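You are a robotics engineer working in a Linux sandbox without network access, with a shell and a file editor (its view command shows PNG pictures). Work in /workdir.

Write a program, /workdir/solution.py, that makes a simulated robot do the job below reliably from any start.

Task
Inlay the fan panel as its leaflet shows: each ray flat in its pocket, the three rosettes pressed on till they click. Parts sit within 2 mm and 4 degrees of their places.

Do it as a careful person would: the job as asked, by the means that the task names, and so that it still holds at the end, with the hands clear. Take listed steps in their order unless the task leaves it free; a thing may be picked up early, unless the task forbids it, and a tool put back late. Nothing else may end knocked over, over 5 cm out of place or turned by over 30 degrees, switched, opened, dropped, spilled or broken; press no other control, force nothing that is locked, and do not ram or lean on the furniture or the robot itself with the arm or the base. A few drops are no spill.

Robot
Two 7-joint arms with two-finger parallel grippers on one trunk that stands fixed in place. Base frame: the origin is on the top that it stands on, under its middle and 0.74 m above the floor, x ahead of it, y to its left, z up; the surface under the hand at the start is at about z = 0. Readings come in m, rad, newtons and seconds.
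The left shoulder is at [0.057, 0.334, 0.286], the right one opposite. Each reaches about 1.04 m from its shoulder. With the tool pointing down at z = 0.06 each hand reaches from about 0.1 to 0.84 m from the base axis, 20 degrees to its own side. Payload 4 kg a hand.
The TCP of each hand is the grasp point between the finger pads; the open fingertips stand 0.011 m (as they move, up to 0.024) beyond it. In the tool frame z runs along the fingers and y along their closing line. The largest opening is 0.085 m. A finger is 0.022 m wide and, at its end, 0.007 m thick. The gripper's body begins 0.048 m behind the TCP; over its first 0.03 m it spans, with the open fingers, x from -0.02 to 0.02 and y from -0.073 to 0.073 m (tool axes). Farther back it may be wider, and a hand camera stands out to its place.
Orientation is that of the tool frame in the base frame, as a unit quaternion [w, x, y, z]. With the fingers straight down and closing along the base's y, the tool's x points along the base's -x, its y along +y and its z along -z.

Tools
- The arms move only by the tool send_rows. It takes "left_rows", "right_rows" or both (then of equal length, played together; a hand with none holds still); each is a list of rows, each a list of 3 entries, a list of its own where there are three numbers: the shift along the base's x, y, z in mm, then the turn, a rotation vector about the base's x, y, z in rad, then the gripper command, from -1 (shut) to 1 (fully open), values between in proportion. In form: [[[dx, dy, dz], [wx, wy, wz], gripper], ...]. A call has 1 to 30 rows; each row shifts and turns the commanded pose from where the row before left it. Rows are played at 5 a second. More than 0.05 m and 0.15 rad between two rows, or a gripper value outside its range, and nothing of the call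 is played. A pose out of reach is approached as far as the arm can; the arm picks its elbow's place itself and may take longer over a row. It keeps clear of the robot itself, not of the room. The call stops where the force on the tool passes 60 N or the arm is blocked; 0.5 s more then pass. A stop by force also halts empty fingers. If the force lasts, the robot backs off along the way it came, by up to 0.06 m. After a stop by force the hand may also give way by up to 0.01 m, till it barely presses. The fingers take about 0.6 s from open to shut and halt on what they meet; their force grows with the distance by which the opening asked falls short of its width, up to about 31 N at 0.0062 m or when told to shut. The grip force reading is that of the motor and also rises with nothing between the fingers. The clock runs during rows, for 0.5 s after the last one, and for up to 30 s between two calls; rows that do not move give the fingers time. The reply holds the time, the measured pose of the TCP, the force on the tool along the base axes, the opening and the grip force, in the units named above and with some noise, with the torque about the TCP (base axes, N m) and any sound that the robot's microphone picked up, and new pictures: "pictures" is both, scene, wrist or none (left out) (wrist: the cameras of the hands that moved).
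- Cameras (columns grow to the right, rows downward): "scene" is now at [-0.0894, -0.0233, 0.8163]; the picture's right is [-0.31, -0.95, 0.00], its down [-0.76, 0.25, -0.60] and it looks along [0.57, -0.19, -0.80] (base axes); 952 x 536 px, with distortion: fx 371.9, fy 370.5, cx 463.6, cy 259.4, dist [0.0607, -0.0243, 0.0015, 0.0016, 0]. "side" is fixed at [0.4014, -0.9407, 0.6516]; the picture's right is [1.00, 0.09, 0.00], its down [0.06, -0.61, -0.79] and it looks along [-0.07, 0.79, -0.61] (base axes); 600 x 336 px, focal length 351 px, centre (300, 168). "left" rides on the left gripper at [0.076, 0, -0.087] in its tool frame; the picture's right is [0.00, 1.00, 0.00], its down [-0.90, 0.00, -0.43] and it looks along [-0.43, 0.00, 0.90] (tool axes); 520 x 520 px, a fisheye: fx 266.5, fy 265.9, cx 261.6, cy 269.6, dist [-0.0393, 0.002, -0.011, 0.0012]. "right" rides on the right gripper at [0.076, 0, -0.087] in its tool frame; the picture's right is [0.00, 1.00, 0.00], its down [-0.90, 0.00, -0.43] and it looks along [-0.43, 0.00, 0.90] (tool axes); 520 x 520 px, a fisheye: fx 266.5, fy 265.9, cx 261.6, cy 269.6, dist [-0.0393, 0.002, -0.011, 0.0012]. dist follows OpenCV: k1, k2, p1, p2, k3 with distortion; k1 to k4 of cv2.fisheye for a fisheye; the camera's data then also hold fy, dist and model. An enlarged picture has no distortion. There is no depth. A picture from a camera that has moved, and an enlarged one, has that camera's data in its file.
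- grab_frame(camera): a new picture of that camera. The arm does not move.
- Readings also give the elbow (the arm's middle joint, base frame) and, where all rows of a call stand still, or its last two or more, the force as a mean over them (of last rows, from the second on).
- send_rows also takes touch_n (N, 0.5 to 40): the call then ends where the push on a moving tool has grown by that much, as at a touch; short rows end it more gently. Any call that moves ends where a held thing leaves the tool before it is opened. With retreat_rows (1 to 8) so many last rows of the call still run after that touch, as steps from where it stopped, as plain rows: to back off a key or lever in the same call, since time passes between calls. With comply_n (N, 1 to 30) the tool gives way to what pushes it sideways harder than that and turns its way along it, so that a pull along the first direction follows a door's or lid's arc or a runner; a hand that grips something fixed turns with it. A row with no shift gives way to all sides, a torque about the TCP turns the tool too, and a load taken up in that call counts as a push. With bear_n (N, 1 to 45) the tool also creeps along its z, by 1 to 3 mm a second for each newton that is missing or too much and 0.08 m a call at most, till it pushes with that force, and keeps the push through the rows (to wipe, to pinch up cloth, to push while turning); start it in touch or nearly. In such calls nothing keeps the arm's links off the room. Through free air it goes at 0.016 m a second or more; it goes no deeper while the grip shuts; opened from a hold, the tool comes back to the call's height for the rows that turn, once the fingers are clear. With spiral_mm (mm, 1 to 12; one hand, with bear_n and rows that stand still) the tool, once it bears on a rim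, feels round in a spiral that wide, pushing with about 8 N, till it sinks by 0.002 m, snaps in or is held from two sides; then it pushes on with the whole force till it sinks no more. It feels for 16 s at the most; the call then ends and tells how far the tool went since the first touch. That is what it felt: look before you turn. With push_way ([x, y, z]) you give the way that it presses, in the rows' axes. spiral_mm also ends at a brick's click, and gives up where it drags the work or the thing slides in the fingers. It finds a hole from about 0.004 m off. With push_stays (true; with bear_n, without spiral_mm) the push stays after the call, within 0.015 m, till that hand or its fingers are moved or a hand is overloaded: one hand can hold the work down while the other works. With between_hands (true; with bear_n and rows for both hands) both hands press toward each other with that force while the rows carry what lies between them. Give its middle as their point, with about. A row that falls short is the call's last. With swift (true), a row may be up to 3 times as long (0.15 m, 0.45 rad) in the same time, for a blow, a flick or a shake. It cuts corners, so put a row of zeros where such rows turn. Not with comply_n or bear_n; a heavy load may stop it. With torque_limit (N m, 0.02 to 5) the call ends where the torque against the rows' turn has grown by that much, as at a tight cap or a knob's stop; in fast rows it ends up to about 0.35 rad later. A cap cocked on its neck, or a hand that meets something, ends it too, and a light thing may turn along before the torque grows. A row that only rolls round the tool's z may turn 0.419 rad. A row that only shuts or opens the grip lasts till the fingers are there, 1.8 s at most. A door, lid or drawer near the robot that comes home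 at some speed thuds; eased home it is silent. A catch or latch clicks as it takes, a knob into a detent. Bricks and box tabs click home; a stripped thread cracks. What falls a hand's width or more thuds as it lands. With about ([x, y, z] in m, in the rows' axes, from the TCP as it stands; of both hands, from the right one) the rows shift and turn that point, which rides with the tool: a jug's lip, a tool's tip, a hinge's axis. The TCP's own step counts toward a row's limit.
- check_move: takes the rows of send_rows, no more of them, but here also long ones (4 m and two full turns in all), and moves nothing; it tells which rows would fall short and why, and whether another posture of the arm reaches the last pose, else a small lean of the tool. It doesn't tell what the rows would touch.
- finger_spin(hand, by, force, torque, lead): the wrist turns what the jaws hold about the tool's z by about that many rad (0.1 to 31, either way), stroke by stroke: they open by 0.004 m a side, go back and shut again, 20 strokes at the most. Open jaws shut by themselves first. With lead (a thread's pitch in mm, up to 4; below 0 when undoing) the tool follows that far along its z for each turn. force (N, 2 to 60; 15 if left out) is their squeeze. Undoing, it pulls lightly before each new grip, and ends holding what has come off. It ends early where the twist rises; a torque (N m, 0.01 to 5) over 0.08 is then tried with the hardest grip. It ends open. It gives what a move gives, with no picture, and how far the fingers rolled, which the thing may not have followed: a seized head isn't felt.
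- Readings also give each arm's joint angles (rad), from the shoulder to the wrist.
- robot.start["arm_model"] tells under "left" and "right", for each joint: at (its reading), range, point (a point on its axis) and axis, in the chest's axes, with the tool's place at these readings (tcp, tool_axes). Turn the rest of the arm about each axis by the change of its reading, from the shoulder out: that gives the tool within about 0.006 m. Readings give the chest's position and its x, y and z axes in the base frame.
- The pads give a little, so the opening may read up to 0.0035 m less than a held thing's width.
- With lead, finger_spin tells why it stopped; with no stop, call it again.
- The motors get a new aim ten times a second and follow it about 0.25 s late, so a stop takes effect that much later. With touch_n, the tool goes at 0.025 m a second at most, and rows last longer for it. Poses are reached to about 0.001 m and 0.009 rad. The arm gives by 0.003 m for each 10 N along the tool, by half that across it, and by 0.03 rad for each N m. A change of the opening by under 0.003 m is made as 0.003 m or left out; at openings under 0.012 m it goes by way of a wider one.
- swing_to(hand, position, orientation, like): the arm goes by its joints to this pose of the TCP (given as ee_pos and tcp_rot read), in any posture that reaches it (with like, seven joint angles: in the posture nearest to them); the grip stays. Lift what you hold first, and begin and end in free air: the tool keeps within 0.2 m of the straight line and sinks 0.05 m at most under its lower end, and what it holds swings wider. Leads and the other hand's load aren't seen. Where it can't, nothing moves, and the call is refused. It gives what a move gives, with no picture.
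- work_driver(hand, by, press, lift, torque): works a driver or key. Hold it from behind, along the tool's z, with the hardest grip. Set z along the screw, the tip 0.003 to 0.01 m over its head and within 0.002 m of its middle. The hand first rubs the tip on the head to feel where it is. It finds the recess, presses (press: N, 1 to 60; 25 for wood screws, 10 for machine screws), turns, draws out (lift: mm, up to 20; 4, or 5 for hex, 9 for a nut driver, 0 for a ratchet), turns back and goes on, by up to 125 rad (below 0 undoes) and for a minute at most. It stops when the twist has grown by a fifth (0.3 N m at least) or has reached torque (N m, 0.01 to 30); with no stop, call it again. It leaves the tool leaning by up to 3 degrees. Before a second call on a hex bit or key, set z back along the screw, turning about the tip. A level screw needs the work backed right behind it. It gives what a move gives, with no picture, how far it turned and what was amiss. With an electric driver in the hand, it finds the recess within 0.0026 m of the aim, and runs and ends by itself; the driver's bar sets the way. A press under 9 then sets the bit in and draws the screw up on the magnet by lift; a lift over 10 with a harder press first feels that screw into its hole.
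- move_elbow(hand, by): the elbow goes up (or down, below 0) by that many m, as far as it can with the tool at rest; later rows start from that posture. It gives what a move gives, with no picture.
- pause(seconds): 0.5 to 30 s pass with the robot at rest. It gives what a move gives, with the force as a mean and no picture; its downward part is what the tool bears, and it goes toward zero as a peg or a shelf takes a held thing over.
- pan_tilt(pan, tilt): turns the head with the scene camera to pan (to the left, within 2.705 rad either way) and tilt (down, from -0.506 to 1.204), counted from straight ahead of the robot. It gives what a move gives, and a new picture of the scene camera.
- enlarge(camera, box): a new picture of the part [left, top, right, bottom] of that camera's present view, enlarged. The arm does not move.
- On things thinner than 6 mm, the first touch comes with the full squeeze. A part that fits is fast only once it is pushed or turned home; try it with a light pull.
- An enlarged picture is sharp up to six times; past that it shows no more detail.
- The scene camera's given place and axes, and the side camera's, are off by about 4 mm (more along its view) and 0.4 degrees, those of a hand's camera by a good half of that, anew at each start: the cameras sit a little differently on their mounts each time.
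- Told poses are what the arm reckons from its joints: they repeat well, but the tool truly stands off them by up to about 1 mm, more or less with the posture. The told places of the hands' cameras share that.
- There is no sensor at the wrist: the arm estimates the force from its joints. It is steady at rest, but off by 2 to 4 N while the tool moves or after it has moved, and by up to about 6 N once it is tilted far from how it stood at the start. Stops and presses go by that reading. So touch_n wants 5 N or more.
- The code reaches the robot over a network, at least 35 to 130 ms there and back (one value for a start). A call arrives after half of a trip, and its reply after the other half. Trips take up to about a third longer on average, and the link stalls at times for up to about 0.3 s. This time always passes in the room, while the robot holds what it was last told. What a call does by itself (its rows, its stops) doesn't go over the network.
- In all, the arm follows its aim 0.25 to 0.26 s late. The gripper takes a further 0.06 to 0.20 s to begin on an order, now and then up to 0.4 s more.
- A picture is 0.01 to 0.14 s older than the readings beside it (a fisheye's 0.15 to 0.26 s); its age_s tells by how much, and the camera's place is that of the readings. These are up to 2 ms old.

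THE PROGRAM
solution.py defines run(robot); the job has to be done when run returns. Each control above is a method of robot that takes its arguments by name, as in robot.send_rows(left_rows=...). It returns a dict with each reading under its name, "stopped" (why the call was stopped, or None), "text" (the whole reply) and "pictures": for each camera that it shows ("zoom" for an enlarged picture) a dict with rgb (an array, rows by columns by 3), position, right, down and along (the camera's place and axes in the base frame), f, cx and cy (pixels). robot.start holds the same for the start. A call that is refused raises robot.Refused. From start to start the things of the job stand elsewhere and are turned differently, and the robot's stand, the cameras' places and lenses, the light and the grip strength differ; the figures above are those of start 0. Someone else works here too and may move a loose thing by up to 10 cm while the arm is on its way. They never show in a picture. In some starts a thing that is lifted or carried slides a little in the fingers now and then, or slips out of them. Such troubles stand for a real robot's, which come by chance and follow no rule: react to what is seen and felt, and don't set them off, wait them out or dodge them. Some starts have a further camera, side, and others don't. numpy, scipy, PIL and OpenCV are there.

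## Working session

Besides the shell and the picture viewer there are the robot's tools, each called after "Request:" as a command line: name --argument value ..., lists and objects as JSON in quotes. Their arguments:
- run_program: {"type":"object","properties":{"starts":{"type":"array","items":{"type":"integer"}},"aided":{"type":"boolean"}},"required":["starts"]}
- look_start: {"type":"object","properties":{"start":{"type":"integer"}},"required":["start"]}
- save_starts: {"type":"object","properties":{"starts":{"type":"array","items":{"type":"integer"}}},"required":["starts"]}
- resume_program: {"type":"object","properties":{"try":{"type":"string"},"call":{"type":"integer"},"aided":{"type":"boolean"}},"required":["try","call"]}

Start 0 reads:
t: 0.0
left_ee_pos: [0.4703, 0.2723, 0.2975]
left_tcp_rot: [0.0, 0.0, 1.0, 0.0]
left_wrist_force: [0.0, 0.0, 0.0]
left_wrist_torque: [0.0, 0.0, 0.0]
left_grip_width: 0.0853
left_gripper_force: 0.2
left_joint angles: [-0.6, 0.487, -1.138, 1.55, 0.447, 1.391, 2.567]
left_elbow: [0.213, 0.446, 0.6598]
right_ee_pos: [0.4424, -0.1253, 0.3339]
right_tcp_rot: [0.0, 0.0, 1.0, 0.0]
right_wrist_force: [0.0, 0.0, 0.0]
right_wrist_torque: [0.0, 0.0, 0.0]
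right_grip_width: 0.0853
right_gripper_force: 0.1
right_joint angles: [0.023, 0.374, -0.693, 1.401, 0.236, 1.452, 2.433]
right_elbow: [0.2101, -0.3339, 0.679]
chest position: [0.0, 0.0001, 0.2858]
chest axes: [[1.0, 0.0, 0.0], [0.0, 1.0, 0.0], [0.0, 0.0, 1.0]]
head pan, tilt: [-0.319, 0.934]
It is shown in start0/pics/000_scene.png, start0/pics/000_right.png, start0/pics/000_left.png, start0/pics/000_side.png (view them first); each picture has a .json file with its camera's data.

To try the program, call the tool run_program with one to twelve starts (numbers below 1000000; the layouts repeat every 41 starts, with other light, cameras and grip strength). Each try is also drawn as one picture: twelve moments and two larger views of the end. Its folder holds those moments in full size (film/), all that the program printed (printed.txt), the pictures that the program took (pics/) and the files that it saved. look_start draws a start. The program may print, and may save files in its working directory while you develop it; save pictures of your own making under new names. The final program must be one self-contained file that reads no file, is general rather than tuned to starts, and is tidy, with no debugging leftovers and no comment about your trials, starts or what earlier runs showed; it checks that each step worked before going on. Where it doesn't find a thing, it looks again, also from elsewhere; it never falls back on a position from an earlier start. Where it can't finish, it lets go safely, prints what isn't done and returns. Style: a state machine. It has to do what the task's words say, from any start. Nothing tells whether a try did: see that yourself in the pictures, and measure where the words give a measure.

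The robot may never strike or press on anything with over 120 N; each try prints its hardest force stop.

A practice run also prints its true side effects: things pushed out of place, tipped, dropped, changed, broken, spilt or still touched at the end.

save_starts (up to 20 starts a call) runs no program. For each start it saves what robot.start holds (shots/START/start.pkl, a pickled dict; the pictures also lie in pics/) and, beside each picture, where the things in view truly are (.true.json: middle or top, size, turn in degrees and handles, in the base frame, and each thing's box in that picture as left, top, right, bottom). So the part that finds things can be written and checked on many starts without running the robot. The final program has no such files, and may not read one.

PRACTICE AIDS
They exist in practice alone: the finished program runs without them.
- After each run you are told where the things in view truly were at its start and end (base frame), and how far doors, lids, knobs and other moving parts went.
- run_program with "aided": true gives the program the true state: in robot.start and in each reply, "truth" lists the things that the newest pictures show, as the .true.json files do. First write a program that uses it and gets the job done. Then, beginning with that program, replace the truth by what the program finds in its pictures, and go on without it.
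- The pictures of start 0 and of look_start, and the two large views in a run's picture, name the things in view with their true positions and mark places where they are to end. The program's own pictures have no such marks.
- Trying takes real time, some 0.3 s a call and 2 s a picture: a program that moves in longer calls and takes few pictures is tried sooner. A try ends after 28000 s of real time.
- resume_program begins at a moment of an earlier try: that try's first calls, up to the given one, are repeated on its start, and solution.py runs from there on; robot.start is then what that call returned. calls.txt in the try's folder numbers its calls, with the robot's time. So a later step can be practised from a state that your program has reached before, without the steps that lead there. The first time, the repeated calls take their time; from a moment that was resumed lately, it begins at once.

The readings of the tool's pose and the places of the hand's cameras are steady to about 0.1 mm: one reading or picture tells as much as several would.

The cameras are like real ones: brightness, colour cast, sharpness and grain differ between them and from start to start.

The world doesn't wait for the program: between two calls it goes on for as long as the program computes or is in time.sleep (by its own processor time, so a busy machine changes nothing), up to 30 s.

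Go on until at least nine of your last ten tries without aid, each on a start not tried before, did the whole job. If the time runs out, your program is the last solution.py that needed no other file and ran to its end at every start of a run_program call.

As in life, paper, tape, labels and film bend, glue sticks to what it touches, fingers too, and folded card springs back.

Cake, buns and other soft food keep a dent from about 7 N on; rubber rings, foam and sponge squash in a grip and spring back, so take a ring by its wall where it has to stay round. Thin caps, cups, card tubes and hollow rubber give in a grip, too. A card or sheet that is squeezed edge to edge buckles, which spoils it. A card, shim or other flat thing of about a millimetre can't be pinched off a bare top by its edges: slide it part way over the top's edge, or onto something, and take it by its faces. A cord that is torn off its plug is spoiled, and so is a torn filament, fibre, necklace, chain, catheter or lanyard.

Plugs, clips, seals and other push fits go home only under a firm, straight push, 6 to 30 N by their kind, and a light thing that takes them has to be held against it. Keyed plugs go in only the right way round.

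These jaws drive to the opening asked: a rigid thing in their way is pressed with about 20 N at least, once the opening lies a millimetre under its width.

```bash
cd /workdir; ls -laR . | head -50; for f in start0/pics/*.json; do echo $f; cat $f; echo; done; nproc; free -g; python3 -c "import cv2, numpy, scipy; print(cv2.__version__, numpy.__version__, scipy.__version__)"
```

```text
.:
total 16
drwxr-xr-x  4 agent agent 4096 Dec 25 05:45 .
drwxr-xr-x 22 root  root  4096 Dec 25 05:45 ..
drwxr-xr-x  2 agent agent 4096 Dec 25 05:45 pics
drwxr-xr-x  3 agent agent 4096 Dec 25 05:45 start0

./pics:
total 8
drwxr-xr-x 2 agent agent 4096 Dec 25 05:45 .
drwxr-xr-x 4 agent agent 4096 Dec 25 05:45 ..

./start0:
total 12
drwxr-xr-x 3 agent agent 4096 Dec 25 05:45 .
drwxr-xr-x 4 agent agent 4096 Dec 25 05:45 ..
drwxr-xr-x 2 agent agent 4096 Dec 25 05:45 pics

./start0/pics:
total 1844
drwxr-xr-x 2 agent agent   4096 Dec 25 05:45 .
drwxr-xr-x 3 agent agent   4096 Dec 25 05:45 ..
-rw-r--r-- 1 agent agent    272 Jan  1  1970 000_left.json
-rw-r--r-- 1 agent agent 372980 Jan  1  1970 000_left.png
-rw-r--r-- 1 agent agent    272 Jan  1  1970 000_right.json
-rw-r--r-- 1 agent agent 438317 Jan  1  1970 000_right.png
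-rw-r--r-- 1 agent agent    278 Jan  1  1970 000_scene.json
-rw-r--r-- 1 agent agent 716046 Jan  1  1970 000_scene.png
-rw-r--r-- 1 agent agent    198 Jan  1  1970 000_side.json
-rw-r--r-- 1 agent agent 327555 Jan  1  1970 000_side.png
start0/pics/000_left.json
{"position": [0.3941, 0.2716, 0.3845], "right": [0.0009, 1.0, -0.0012], "down": [0.9022, -0.0003, 0.4314], "along": [0.4314, -0.0014, -0.9022], "f": 266.5, "cx": 261.6, "cy": 269.6, "fy": 265.9, "dist": [-0.0393, 0.002, -0.011, 0.0012], "model": "fisheye", "age_s": 0.203}
start0/pics/000_right.json
{"position": [0.3666, -0.1245, 0.4207], "right": [0.001, 1.0, -0.0009], "down": [0.9024, -0.0005, 0.4311], "along": [0.4311, -0.0013, -0.9024], "f": 266.5, "cx": 261.6, "cy": 269.6, "fy": 265.9, "dist": [-0.0393, 0.002, -0.011, 0.0012], "model": "fisheye", "age_s": 0.163}
start0/pics/000_scene.json
{"position": [-0.0894, -0.0233, 0.8163], "right": [-0.3135, -0.9496, 0.0], "down": [-0.763, 0.2519, -0.5952], "along": [0.5652, -0.1866, -0.8036], "f": 371.9, "cx": 463.6, "cy": 259.4, "fy": 370.5, "dist": [0.0607, -0.0243, 0.0015, 0.0016, 0], "model": "radial", "age_s": 0.038}
start0/pics/000_side.json
{"position": [0.4014, -0.9407, 0.6516], "right": [0.9956, 0.0933, 0.0], "down": [0.0573, -0.6111, -0.7895], "along": [-0.0737, 0.7861, -0.6137], "f": 350.6, "cx": 300.0, "cy": 168.0, "age_s": 0.031}
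2
               total        used        free      shared  buff/cache   available
Mem:               3           0           3           0           0           3
Swap:              0           0           0
4.12.0 2.3.5 1.16.1
```

View /workdir/start0/pics/000_scene.png

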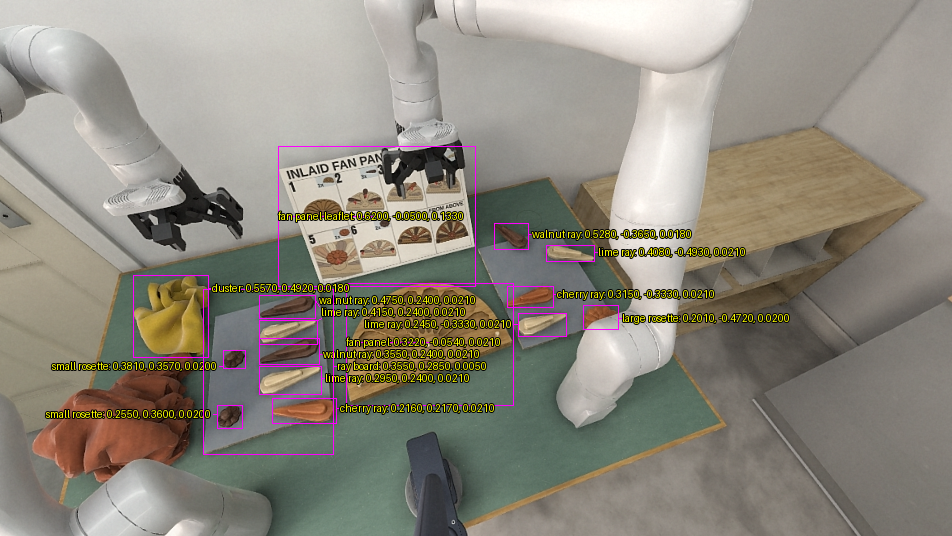

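View /workdir/start0/pics/000_right.png

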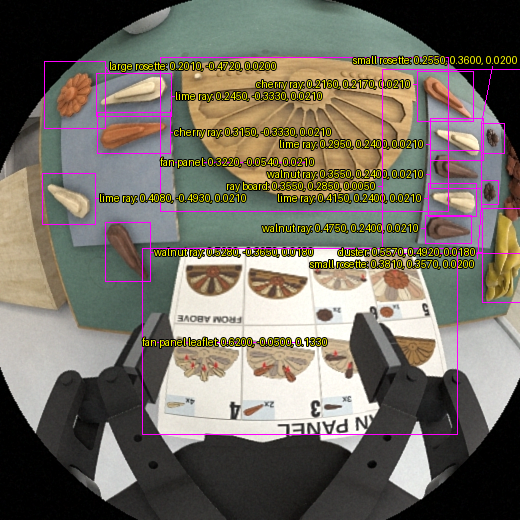

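View /workdir/start0/pics/000_left.png

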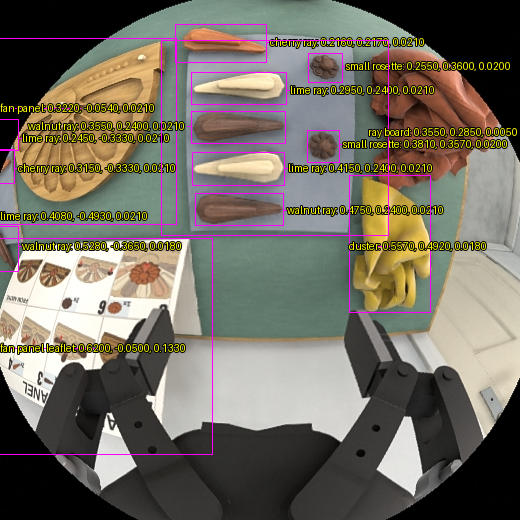

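View /workdir/start0/pics/000_side.png

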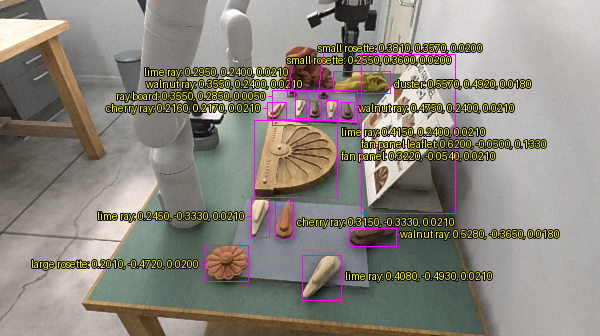

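Request:
save_starts --starts '[0,1,2,3,4,5,6,7,8,9,10,11,12,13,14,15,16,17,18,19]'

```text
shots/0: start.pkl, pics/000_scene.true.json, pics/000_right.true.json, pics/000_left.true.json, pics/000_side.true.json
shots/1: start.pkl, pics/000_scene.true.json, pics/000_right.true.json, pics/000_left.true.json, pics/000_side.true.json
shots/2: start.pkl, pics/000_scene.true.json, pics/000_right.true.json, pics/000_left.true.json, pics/000_side.true.json
shots/3: start.pkl, pics/000_scene.true.json, pics/000_right.true.json, pics/000_left.true.json, pics/000_side.true.json
shots/4: start.pkl, pics/000_scene.true.json, pics/000_right.true.json, pics/000_left.true.json, pics/000_side.true.json
shots/5: start.pkl, pics/000_scene.true.json, pics/000_right.true.json, pics/000_left.true.json, pics/000_side.true.json
shots/6: start.pkl, pics/000_scene.true.json, pics/000_right.true.json, pics/000_left.true.json, pics/000_side.true.json
shots/7: start.pkl, pics/000_scene.true.json, pics/000_right.true.json, pics/000_left.true.json, pics/000_side.true.json
shots/8: start.pkl, pics/000_scene.true.json, pics/000_right.true.json, pics/000_left.true.json, pics/000_side.true.json
shots/9: start.pkl, pics/000_scene.true.json, pics/000_right.true.json, pics/000_left.true.json, pics/000_side.true.json
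shots/10: start.pkl, pics/000_scene.true.json, pics/000_right.true.json, pics/000_left.true.json, pics/000_side.true.json
shots/11: start.pkl, pics/000_scene.true.json, pics/000_right.true.json, pics/000_left.true.json, pics/000_side.true.json
shots/12: start.pkl, pics/000_scene.true.json, pics/000_right.true.json, pics/000_left.true.json, pics/000_side.true.json
shots/13: start.pkl, pics/000_scene.true.json, pics/000_right.true.json, pics/000_left.true.json, pics/000_side.true.json
shots/14: start.pkl, pics/000_scene.true.json, pics/000_right.true.json, pics/000_left.true.json, pics/000_side.true.json
shots/15: start.pkl, pics/000_scene.true.json, pics/000_right.true.json, pics/000_left.true.json, pics/000_side.true.json
shots/16: start.pkl, pics/000_scene.true.json, pics/000_right.true.json, pics/000_left.true.json, pics/000_side.true.json
shots/17: start.pkl, pics/000_scene.true.json, pics/000_right.true.json, pics/000_left.true.json, pics/000_side.true.json
shots/18: start.pkl, pics/000_scene.true.json, pics/000_right.true.json, pics/000_left.true.json, pics/000_side.true.json
shots/19: start.pkl, pics/000_scene.true.json, pics/000_right.true.json, pics/000_left.true.json, pics/000_side.true.json
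```

```bash
cd /workdir; ls shots/0 shots/0/pics; cat shots/0/pics/000_scene.true.json; echo; python3 -c "
import pickle
s=pickle.load(open('shots/0/start.pkl','rb'))
for k,v in s.items():
    if k=='pictures':
        for c,p in v.items(): print(c,{a:(b.shape if a=='rgb' else b) for a,b in p.items()})
    else: print(k,':',v)
"
```

```text
shots/0:
pics
start.pkl

shots/0/pics:
000_left.json
000_left.png
000_left.true.json
000_right.json
000_right.png
000_right.true.json
000_scene.json
000_scene.png
000_scene.true.json
000_side.json
000_side.png
000_side.true.json
{"time_s": 0.0, "things": [{"name": "fan panel", "centre": [0.322, -0.054, 0.021], "size": [0.368, 0.226, 0.042], "yaw": -87.0, "tilt": 0, "foot_top_z": [0.0, 0.042], "box": [346, 283, 513, 405]}, {"name": "walnut ray", "centre": [0.355, 0.24, 0.021], "size": [0.125, 0.044, 0.023], "yaw": -90.0, "tilt": 0, "foot_top_z": [0.009, 0.032], "box": [259, 338, 319, 364]}, {"name": "lime ray", "centre": [0.245, -0.333, 0.021], "size": [0.125, 0.044, 0.023], "yaw": 90.0, "tilt": 0, "foot_top_z": [0.009, 0.032], "box": [518, 313, 566, 336]}, {"name": "cherry ray", "centre": [0.216, 0.217, 0.021], "size": [0.125, 0.044, 0.023], "yaw": -108.0, "tilt": 0, "foot_top_z": [0.009, 0.032], "box": [272, 398, 336, 423]}, {"name": "lime ray", "centre": [0.415, 0.24, 0.021], "size": [0.125, 0.044, 0.023], "yaw": 90.0, "tilt": 0, "foot_top_z": [0.009, 0.032], "box": [259, 320, 317, 344]}, {"name": "walnut ray", "centre": [0.528, -0.365, 0.018], "size": [0.125, 0.044, 0.023], "yaw": -157.0, "tilt": 7, "foot_top_z": [-0.001, 0.038], "box": [494, 223, 528, 249]}, {"name": "lime ray", "centre": [0.408, -0.493, 0.021], "size": [0.125, 0.044, 0.023], "yaw": 58.0, "tilt": 0, "foot_top_z": [0.009, 0.032], "box": [546, 245, 594, 261]}, {"name":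 "cherry ray", "centre": [0.315, -0.333, 0.021], "size": [0.125, 0.044, 0.023], "yaw": -90.0, "tilt": 0, "foot_top_z": [0.009, 0.032], "box": [507, 286, 553, 307]}, {"name": "lime ray", "centre": [0.295, 0.24, 0.021], "size": [0.125, 0.044, 0.023], "yaw": 90.0, "tilt": 0, "foot_top_z": [0.009, 0.032], "box": [259, 366, 321, 394]}, {"name": "walnut ray", "centre": [0.475, 0.24, 0.021], "size": [0.125, 0.044, 0.023], "yaw": -90.0, "tilt": 0, "foot_top_z": [0.009, 0.032], "box": [259, 295, 315, 318]}, {"name": "large rosette", "centre": [0.201, -0.472, 0.02], "size": [0.091, 0.091, 0.023], "yaw": 111.0, "tilt": 0, "foot_top_z": [0.009, 0.032], "box": [583, 305, 618, 329]}, {"name": "small rosette", "centre": [0.255, 0.36, 0.02], "size": [0.041, 0.041, 0.023], "yaw": -90.0, "tilt": 0, "foot_top_z": [0.009, 0.032], "box": [217, 405, 242, 428]}, {"name": "small rosette", "centre": [0.381, 0.357, 0.02], "size": [0.041, 0.041, 0.023], "yaw": 141.0, "tilt": 0, "foot_top_z": [0.009, 0.032], "box": [223, 350, 245, 368]}, {"name": "fan panel leaflet", "centre": [0.62, -0.05, 0.133], "size": [0.42, 0.193, 0.265], "yaw": -90.0, "tilt": 0, "foot_top_z": [0.0, 0.265], "box": [278, 146, 475, 286]}, {"name": "ray board", "centre": [0.355, 0.285, 0.005], "size": [0.24, 0.31, 0.009], "yaw": -90.0, "tilt": 0, "foot_top_z": [0.0, 0.009], "box": [203, 289, 333, 454]}, {"name": "duster", "centre": [0.557, 0.492, 0.018], "corners": [[0.468, 0.537, 0.001], [0.424, 0.424, 0.001], [0.648, 0.46, 0.01], [0.64, 0.544, 0.014]], "top_z": 0.055, "own_corners": [[0.616, 0.549, 0.003], [0.659, 0.472, 0.007], [0.42, 0.44, 0.001], [0.588, 0.565, 0.009]], "lies_open": 0.31, "box": [133, 275, 208, 357]}]}
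stopped : None
text : t: 0.0
left_ee_pos: [0.4703, 0.2723, 0.2975]
left_tcp_rot: [0.0, 0.0, 1.0, 0.0]
left_wrist_force: [0.0, 0.0, 0.0]
left_wrist_torque: [0.0, 0.0, 0.0]
left_grip_width: 0.0853
left_gripper_force: 0.2
left_joint angles: [-0.6, 0.487, -1.138, 1.55, 0.447, 1.391, 2.567]
left_elbow: [0.213, 0.446, 0.6598]
right_ee_pos: [0.4424, -0.1253, 0.3339]
right_tcp_rot: [0.0, 0.0, 1.0, 0.0]
right_wrist_force: [0.0, 0.0, 0.0]
right_wrist_torque: [0.0, 0.0, 0.0]
right_grip_width: 0.0853
right_gripper_force: 0.1
right_joint angles: [0.023, 0.374, -0.693, 1.401, 0.236, 1.452, 2.433]
right_elbow: [0.2101, -0.3339, 0.679]
chest position: [0.0, 0.0001, 0.2858]
chest axes: [[1.0, 0.0, 0.0], [0.0, 1.0, 0.0], [0.0, 0.0, 1.0]]
head pan, tilt: [-0.319, 0.934]
t : 0.0
left_ee_pos : [0.4703, 0.2723, 0.2975]
left_tcp_rot : [0.0, 0.0, 1.0, 0.0]
left_wrist_force : [0.0, 0.0, 0.0]
left_wrist_torque : [0.0, 0.0, 0.0]
left_grip_width : 0.0853
left_gripper_force : 0.2
left_joint angles : [-0.6, 0.487, -1.138, 1.55, 0.447, 1.391, 2.567]
left_elbow : [0.213, 0.446, 0.6598]
right_ee_pos : [0.4424, -0.1253, 0.3339]
right_tcp_rot : [0.0, 0.0, 1.0, 0.0]
right_wrist_force : [0.0, 0.0, 0.0]
right_wrist_torque : [0.0, 0.0, 0.0]
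right_grip_width : 0.0853
right_gripper_force : 0.1
right_joint angles : [0.023, 0.374, -0.693, 1.401, 0.236, 1.452, 2.433]
right_elbow : [0.2101, -0.3339, 0.679]
chest position : [0.0, 0.0001, 0.2858]
chest axes : [[1.0, 0.0, 0.0], [0.0, 1.0, 0.0], [0.0, 0.0, 1.0]]
head pan, tilt : [-0.319, 0.934]
scene {'position': array([-0.0894, -0.0233,  0.8163]), 'right': array([-0.3135, -0.9496,  0.    ]), 'down': array([-0.763 ,  0.2519, -0.5952]), 'along': array([ 0.5652, -0.1866, -0.8036]), 'f': 371.9, 'cx': 463.6, 'cy': 259.4, 'fy': 370.5, 'dist': array([ 0.0607, -0.0243,  0.0015,  0.0016,  0.    ]), 'model': 'radial', 'age_s': 0.038, 'rgb': (536, 952, 3)}
right {'position': array([ 0.3666, -0.1245,  0.4207]), 'right': array([ 1.e-03,  1.e+00, -9.e-04]), 'down': array([ 9.024e-01, -5.000e-04,  4.311e-01]), 'along': array([ 0.4311, -0.0013, -0.9024]), 'f': 266.5, 'cx': 261.6, 'cy': 269.6, 'fy': 265.9, 'dist': array([-0.0393,  0.002 , -0.011 ,  0.0012]), 'model': 'fisheye', 'age_s': 0.163, 'rgb': (520, 520, 3)}
left {'position': array([0.3941, 0.2716, 0.3845]), 'right': array([ 9.0e-04,  1.0e+00, -1.2e-03]), 'down': array([ 9.022e-01, -3.000e-04,  4.314e-01]), 'along': array([ 0.4314, -0.0014, -0.9022]), 'f': 266.5, 'cx': 261.6, 'cy': 269.6, 'fy': 265.9, 'dist': array([-0.0393,  0.002 , -0.011 ,  0.0012]), 'model': 'fisheye', 'age_s': 0.203, 'rgb': (520, 520, 3)}
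side {'position': array([ 0.4014, -0.9407,  0.6516]), 'right': array([0.9956, 0.0933, 0.    ]), 'down': array([ 0.0573, -0.6111, -0.7895]), 'along': array([-0.0737,  0.7861, -0.6137]), 'f': 350.6, 'cx': 300.0, 'cy': 168.0, 'age_s': 0.031, 'rgb': (336, 600, 3)}
arm_model : {'left': {'at': [-0.60004, 0.48782, -1.13848, 1.55038, 0.44698, 1.3912, 2.56668], 'range': [[-3.05433, 3.05433], [-2.19911, 2.19911], [-3.05433, 3.05433], [0.03491, 2.53073], [-3.05433, 3.05433], [-2.04204, 2.04204], [-3.05433, 3.05433]], 'point': [[0.06, 0.33, -0.1283], [0.057, 0.3344, 0.0], [0.1347, 0.3954, 0.1859], [0.2134, 0.446, 0.3744], [0.3828, 0.3294, 0.34], [0.4702, 0.2726, 0.3211], [0.4702, 0.2724, 0.1537]], 'axis': [[0.0, 0.0, -1.0], [-0.5647, 0.8253, 0.0], [0.3868, 0.2647, 0.8834], [0.4253, 0.7987, -0.4256], [0.826, -0.5348, -0.1782], [0.5435, 0.8394, -0.0003], [0.0002, -0.0005, -1.0]], 'slides': [False, False, False, False, False, False, False], 'tcp': [0.4702, 0.2723, 0.0116], 'tool_axes': [[-1.0, -0.0004, -0.0002], [-0.0004, 1.0, -0.0005], [0.0002, -0.0005, -1.0]]}, 'right': {'at': [0.02199, 0.37263, -0.69272, 1.40063, 0.23632, 1.45194, 2.43316], 'range': [[-3.05433, 3.05433], [-2.19911, 2.19911], [-3.05433, 3.05433], [0.03491, 2.53073], [-3.05433, 3.05433], [-2.04204, 2.04204], [-3.05433, 3.05433]], 'point': [[0.06, -0.33, -0.1283], [0.0601, -0.3354, 0.0], [0.1368, -0.3401, 0.196], [0.2095, -0.3335, 0.3934], [0.3628, -0.194, 0.3702], [0.4425, -0.1254, 0.3576], [0.4424, -0.1253, 0.1902]], 'axis': [[0.0, 0.0, 1.0], [-0.0221, 0.9998, 0.0], [-0.364, -0.008, -0.9314], [-0.6117, 0.7562, 0.2325], [-0.7539, -0.6462, 0.1185], [-0.6508, 0.7592, 0.0001], [-0.0001, -0.0002, 1.0]], 'slides': [False, False, False, False, False, False, False], 'tcp': [0.4424, -0.1253, 0.0481], 'tool_axes': [[-1.0, -0.0002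, -0.0001], [-0.0002, 1.0, 0.0002], [0.0001, 0.0002, -1.0]]}}
```

Request:
save_starts --starts '[20,21,22,23,24,25,26,27,28,29,30,31,32,33,34,35,36,37,38,39]'

```text
shots/20: start.pkl, pics/000_scene.true.json, pics/000_right.true.json, pics/000_left.true.json, pics/000_side.true.json
shots/21: start.pkl, pics/000_scene.true.json, pics/000_right.true.json, pics/000_left.true.json, pics/000_side.true.json
shots/22: start.pkl, pics/000_scene.true.json, pics/000_right.true.json, pics/000_left.true.json, pics/000_side.true.json
shots/23: start.pkl, pics/000_scene.true.json, pics/000_right.true.json, pics/000_left.true.json, pics/000_side.true.json
shots/24: start.pkl, pics/000_scene.true.json, pics/000_right.true.json, pics/000_left.true.json, pics/000_side.true.json
shots/25: start.pkl, pics/000_scene.true.json, pics/000_right.true.json, pics/000_left.true.json, pics/000_side.true.json
shots/26: start.pkl, pics/000_scene.true.json, pics/000_right.true.json, pics/000_left.true.json, pics/000_side.true.json
shots/27: start.pkl, pics/000_scene.true.json, pics/000_right.true.json, pics/000_left.true.json, pics/000_side.true.json
shots/28: start.pkl, pics/000_scene.true.json, pics/000_right.true.json, pics/000_left.true.json, pics/000_side.true.json
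shots/29: start.pkl, pics/000_scene.true.json, pics/000_right.true.json, pics/000_left.true.json, pics/000_side.true.json
shots/30: start.pkl, pics/000_scene.true.json, pics/000_right.true.json, pics/000_left.true.json, pics/000_side.true.json
shots/31: start.pkl, pics/000_scene.true.json, pics/000_right.true.json, pics/000_left.true.json, pics/000_side.true.json
shots/32: start.pkl, pics/000_scene.true.json, pics/000_right.true.json, pics/000_left.true.json, pics/000_side.true.json
shots/33: start.pkl, pics/000_scene.true.json, pics/000_right.true.json, pics/000_left.true.json, pics/000_side.true.json
shots/34: start.pkl, pics/000_scene.true.json, pics/000_right.true.json, pics/000_left.true.json, pics/000_side.true.json
shots/35: start.pkl, pics/000_scene.true.json, pics/000_right.true.json, pics/000_left.true.json, pics/000_side.true.json
shots/36: start.pkl, pics/000_scene.true.json, pics/000_right.true.json, pics/000_left.true.json, pics/000_side.true.json
shots/37: start.pkl, pics/000_scene.true.json, pics/000_right.true.json, pics/000_left.true.json, pics/000_side.true.json
shots/38: start.pkl, pics/000_scene.true.json, pics/000_right.true.json, pics/000_left.true.json, pics/000_side.true.json
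shots/39: start.pkl, pics/000_scene.true.json, pics/000_right.true.json, pics/000_left.true.json, pics/000_side.true.json
```

Request:
save_starts --starts '[40,41,42,43,44,82,83,123]'

```text
shots/40: start.pkl, pics/000_scene.true.json, pics/000_right.true.json, pics/000_left.true.json, pics/000_side.true.json
shots/41: start.pkl, pics/000_scene.true.json, pics/000_right.true.json, pics/000_left.true.json, pics/000_side.true.json
shots/42: start.pkl, pics/000_scene.true.json, pics/000_right.true.json, pics/000_left.true.json, pics/000_side.true.json
shots/43: start.pkl, pics/000_scene.true.json, pics/000_right.true.json, pics/000_left.true.json, pics/000_side.true.json
shots/44: start.pkl, pics/000_scene.true.json, pics/000_right.true.json, pics/000_left.true.json, pics/000_side.true.json
shots/82: start.pkl, pics/000_scene.true.json, pics/000_right.true.json, pics/000_left.true.json, pics/000_side.true.json
shots/83: start.pkl, pics/000_scene.true.json, pics/000_right.true.json, pics/000_left.true.json, pics/000_side.true.json
shots/123: start.pkl, pics/000_scene.true.json, pics/000_right.true.json, pics/000_left.true.json, pics/000_side.true.json
```

```bash
cd /workdir; mkdir -p tmp; cat > tools.py <<'E'
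import pickle, json, numpy as np, cv2, glob
def load(s): return pickle.load(open(f'shots/{s}/start.pkl','rb'))
def truth(s):
    out={}
    th=[]
    for c in ['scene','left','right','side']:
        try: t=json.load(open(f'shots/{s}/pics/000_{c}.true.json'))['things']
        except: continue
        for x in t:
            k=(x['name'],tuple(x['centre']))
            if k not in out: out[k]=x
    return list(out.values())
def save(fn,rgb): cv2.imwrite(fn,np.ascontiguousarray(rgb[...,::-1]))
E
python3 -c "
from tools import *
for g in range(0,12,6):
  ims=[load(s)['pictures']['scene']['rgb'] for s in range(g,g+6)]
  print([i.shape for i in ims])
  ims=[cv2.resize(i,(952,536)) for i in ims]
  save(f'tmp/m{g}.png',np.vstack([np.hstack(ims[i:i+2]) for i in (0,2,4)]))
for s in range(41):
  t=truth(s)
  print(s,[(x['name'],x['centre'],x.get('yaw'),x.get('size')) for x in t if 'panel' in x['name']], [x['name'] for x in t if 'panel' not in x['name'] and 'ray' not in x['name'] and 'rosette' not in x['name']])
"
```

```text
[(536, 952, 3), (536, 952, 3), (536, 952, 3), (536, 952, 3), (536, 952, 3), (536, 952, 3)]
[(536, 952, 3), (536, 952, 3), (536, 952, 3), (536, 952, 3), (536, 952, 3), (536, 952, 3)]
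0 [('fan panel', [0.322, -0.054, 0.021], -87.0, [0.368, 0.226, 0.042]), ('fan panel leaflet', [0.62, -0.05, 0.133], -90.0, [0.42, 0.193, 0.265])] ['duster']
1 [('fan panel', [0.29, -0.149, 0.021], -84.0, [0.368, 0.226, 0.042]), ('fan panel leaflet', [0.574, -0.156, 0.133], -90.0, [0.42, 0.193, 0.265])] []
2 [('fan panel', [0.318, -0.151, 0.021], -95.0, [0.368, 0.226, 0.042]), ('fan panel leaflet', [0.62, -0.15, 0.133], -90.0, [0.42, 0.193, 0.265])] ['duster']
3 [('fan panel', [0.259, 0.006, 0.021], -88.0, [0.368, 0.226, 0.042]), ('fan panel leaflet', [0.582, 0.03, 0.133], -90.0, [0.42, 0.193, 0.265])] ['duster']
4 [('fan panel', [0.309, 0.06, 0.021], -88.0, [0.368, 0.226, 0.042]), ('fan panel leaflet', [0.57, 0.05, 0.133], -90.0, [0.42, 0.193, 0.265])] ['duster', 'orange t-shirt']
5 [('fan panel', [0.301, -0.004, 0.021], 170.0, [0.368, 0.226, 0.042]), ('fan panel leaflet', [0.623, -0.043, 0.133], -90.0, [0.42, 0.193, 0.265])] ['duster']
6 [('fan panel', [0.263, -0.04, 0.021], -175.0, [0.368, 0.226, 0.042]), ('fan panel leaflet', [0.626, -0.057, 0.133], -90.0, [0.42, 0.193, 0.265])] ['orange t-shirt']
7 [('fan panel', [0.322, -0.146, 0.021], -90.0, [0.368, 0.226, 0.042]), ('fan panel leaflet', [0.62, -0.15, 0.133], -90.0, [0.42, 0.193, 0.265])] ['duster']
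8 [('fan panel', [0.275, 0.005, 0.021], -87.0, [0.368, 0.226, 0.042]), ('fan panel leaflet', [0.581, -0.005, 0.133], -90.0, [0.42, 0.193, 0.265])] ['duster']
9 [('fan panel', [0.279, -0.045, 0.021], 95.0, [0.368, 0.226, 0.042]), ('fan panel leaflet', [0.628, -0.061, 0.133], -91.0, [0.42, 0.193, 0.265])] ['duster']
10 [('fan panel', [0.218, -0.052, 0.021], 83.0, [0.368, 0.226, 0.042]), ('fan panel leaflet', [0.62, -0.05, 0.133], -90.0, [0.42, 0.193, 0.265])] ['duster']
11 [('fan panel', [0.285, 0.004, 0.021], 1.0, [0.368, 0.226, 0.042]), ('fan panel leaflet', [0.626, -0.013, 0.133], -92.0, [0.42, 0.193, 0.265])] ['duster']
12 [('fan panel', [0.316, -0.037, 0.021], -91.0, [0.368, 0.226, 0.042]), ('fan panel leaflet', [0.62, -0.05, 0.133], -90.0, [0.42, 0.193, 0.265])] ['duster']
13 [('fan panel', [0.323, -0.097, 0.021], -85.0, [0.368, 0.226, 0.042]), ('fan panel leaflet', [0.625, -0.097, 0.133], -89.0, [0.42, 0.193, 0.265])] ['duster']
14 [('fan panel', [0.311, -0.09, 0.021], -89.0, [0.368, 0.226, 0.042]), ('fan panel leaflet', [0.629, -0.104, 0.133], -89.0, [0.42, 0.193, 0.265])] ['duster']
15 [('fan panel', [0.301, 0.008, 0.021], -90.0, [0.368, 0.226, 0.042]), ('fan panel leaflet', [0.62, 0.0, 0.133], -90.0, [0.42, 0.193, 0.265])] ['duster']
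16 [('fan panel', [0.308, -0.146, 0.021], -90.0, [0.368, 0.226, 0.042]), ('fan panel leaflet', [0.632, -0.134, 0.133], -90.0, [0.42, 0.193, 0.265])] []
17 [('fan panel', [0.313, -0.053, 0.021], -94.0, [0.368, 0.226, 0.042]), ('fan panel leaflet', [0.62, -0.05, 0.133], -90.0, [0.42, 0.193, 0.265])] []
18 [('fan panel', [0.313, -0.001, 0.021], -89.0, [0.368, 0.226, 0.042]), ('fan panel leaflet', [0.625, 0.081, 0.133], -90.0, [0.42, 0.193, 0.265])] ['duster']
19 [('fan panel', [0.33, -0.096, 0.021], -91.0, [0.368, 0.226, 0.042]), ('fan panel leaflet', [0.62, -0.1, 0.133], -90.0, [0.42, 0.193, 0.265])] ['duster']
20 [('fan panel', [0.251, -0.002, 0.021], 96.0, [0.368, 0.226, 0.042]), ('fan panel leaflet', [0.582, 0.019, 0.133], -90.0, [0.42, 0.193, 0.265])] ['duster']
21 [('fan panel', [0.305, -0.098, 0.021], -90.0, [0.368, 0.226, 0.042]), ('fan panel leaflet', [0.631, -0.089, 0.133], -91.0, [0.42, 0.193, 0.265])] ['duster']
22 [('fan panel', [0.327, -0.04, 0.021], -91.0, [0.368, 0.226, 0.042]), ('fan panel leaflet', [0.62, -0.05, 0.133], -90.0, [0.42, 0.193, 0.265])] []
23 [('fan panel', [0.292, 0.003, 0.021], 5.0, [0.368, 0.226, 0.042]), ('fan panel leaflet', [0.627, -0.058, 0.133], -91.0, [0.42, 0.193, 0.265])] ['orange t-shirt']
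24 [('fan panel', [0.264, -0.063, 0.021], -176.0, [0.368, 0.226, 0.042]), ('fan panel leaflet', [0.62, -0.1, 0.133], -90.0, [0.42, 0.193, 0.265])] ['duster']
25 [('fan panel', [0.328, -0.041, 0.021], -88.0, [0.368, 0.226, 0.042]), ('fan panel leaflet', [0.63, -0.089, 0.133], -90.0, [0.42, 0.193, 0.265])] []
26 [('fan panel', [0.29, -0.007, 0.021], -159.0, [0.368, 0.226, 0.042])] ['duster', 'orange t-shirt']
27 [('fan panel', [0.323, 0.051, 0.021], -90.0, [0.368, 0.226, 0.042]), ('fan panel leaflet', [0.631, 0.043, 0.133], -90.0, [0.42, 0.193, 0.265])] []
28 [('fan panel', [0.317, -0.049, 0.021], -94.0, [0.368, 0.226, 0.042]), ('fan panel leaflet', [0.631, -0.089, 0.133], -90.0, [0.42, 0.193, 0.265])] ['orange t-shirt']
29 [('fan panel', [0.272, -0.024, 0.021], 15.0, [0.368, 0.226, 0.042]), ('fan panel leaflet', [0.63, -0.069, 0.133], -91.0, [0.42, 0.193, 0.265])] []
30 [('fan panel', [0.294, -0.115, 0.021], -178.0, [0.368, 0.226, 0.042]), ('fan panel leaflet', [0.626, -0.108, 0.133], -88.0, [0.42, 0.193, 0.265])] ['duster']
31 [('fan panel', [0.348, -0.092, 0.021], -93.0, [0.368, 0.226, 0.042]), ('fan panel leaflet', [0.625, -0.08, 0.133], -91.0, [0.42, 0.193, 0.265])] []
32 [('fan panel', [0.299, -0.098, 0.021], -86.0, [0.368, 0.226, 0.042]), ('fan panel leaflet', [0.634, -0.098, 0.133], -90.0, [0.42, 0.193, 0.265])] []
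33 [('fan panel', [0.371, -0.102, 0.021], -83.0, [0.368, 0.226, 0.042]), ('fan panel leaflet', [0.62, -0.1, 0.133], -90.0, [0.42, 0.193, 0.265])] []
34 [('fan panel', [0.271, -0.043, 0.021], -90.0, [0.368, 0.226, 0.042]), ('fan panel leaflet', [0.577, -0.035, 0.133], -91.0, [0.42, 0.193, 0.265])] ['duster']
35 [('fan panel', [0.356, -0.046, 0.021], -91.0, [0.368, 0.226, 0.042]), ('fan panel leaflet', [0.629, 0.005, 0.133], -91.0, [0.42, 0.193, 0.265])] []
36 [('fan panel', [0.321, -0.049, 0.021], -89.0, [0.368, 0.226, 0.042]), ('fan panel leaflet', [0.622, -0.048, 0.133], -90.0, [0.42, 0.193, 0.265])] ['duster']
37 [('fan panel', [0.323, -0.043, 0.021], -87.0, [0.368, 0.226, 0.042]), ('fan panel leaflet', [0.62, -0.05, 0.133], -90.0, [0.42, 0.193, 0.265])] ['orange t-shirt']
38 [('fan panel', [0.255, 0.058, 0.021], -88.0, [0.368, 0.226, 0.042]), ('fan panel leaflet', [0.573, 0.119, 0.133], -90.0, [0.42, 0.193, 0.265])] ['duster']
39 [('fan panel', [0.31, 0.013, 0.021], -92.0, [0.368, 0.226, 0.042]), ('fan panel leaflet', [0.629, 0.014, 0.133], -90.0, [0.42, 0.193, 0.265])] ['duster']
40 [('fan panel', [0.351, -0.152, 0.021], -91.0, [0.368, 0.226, 0.042]), ('fan panel leaflet', [0.62, -0.15, 0.133], -90.0, [0.42, 0.193, 0.265])] ['orange t-shirt']
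```

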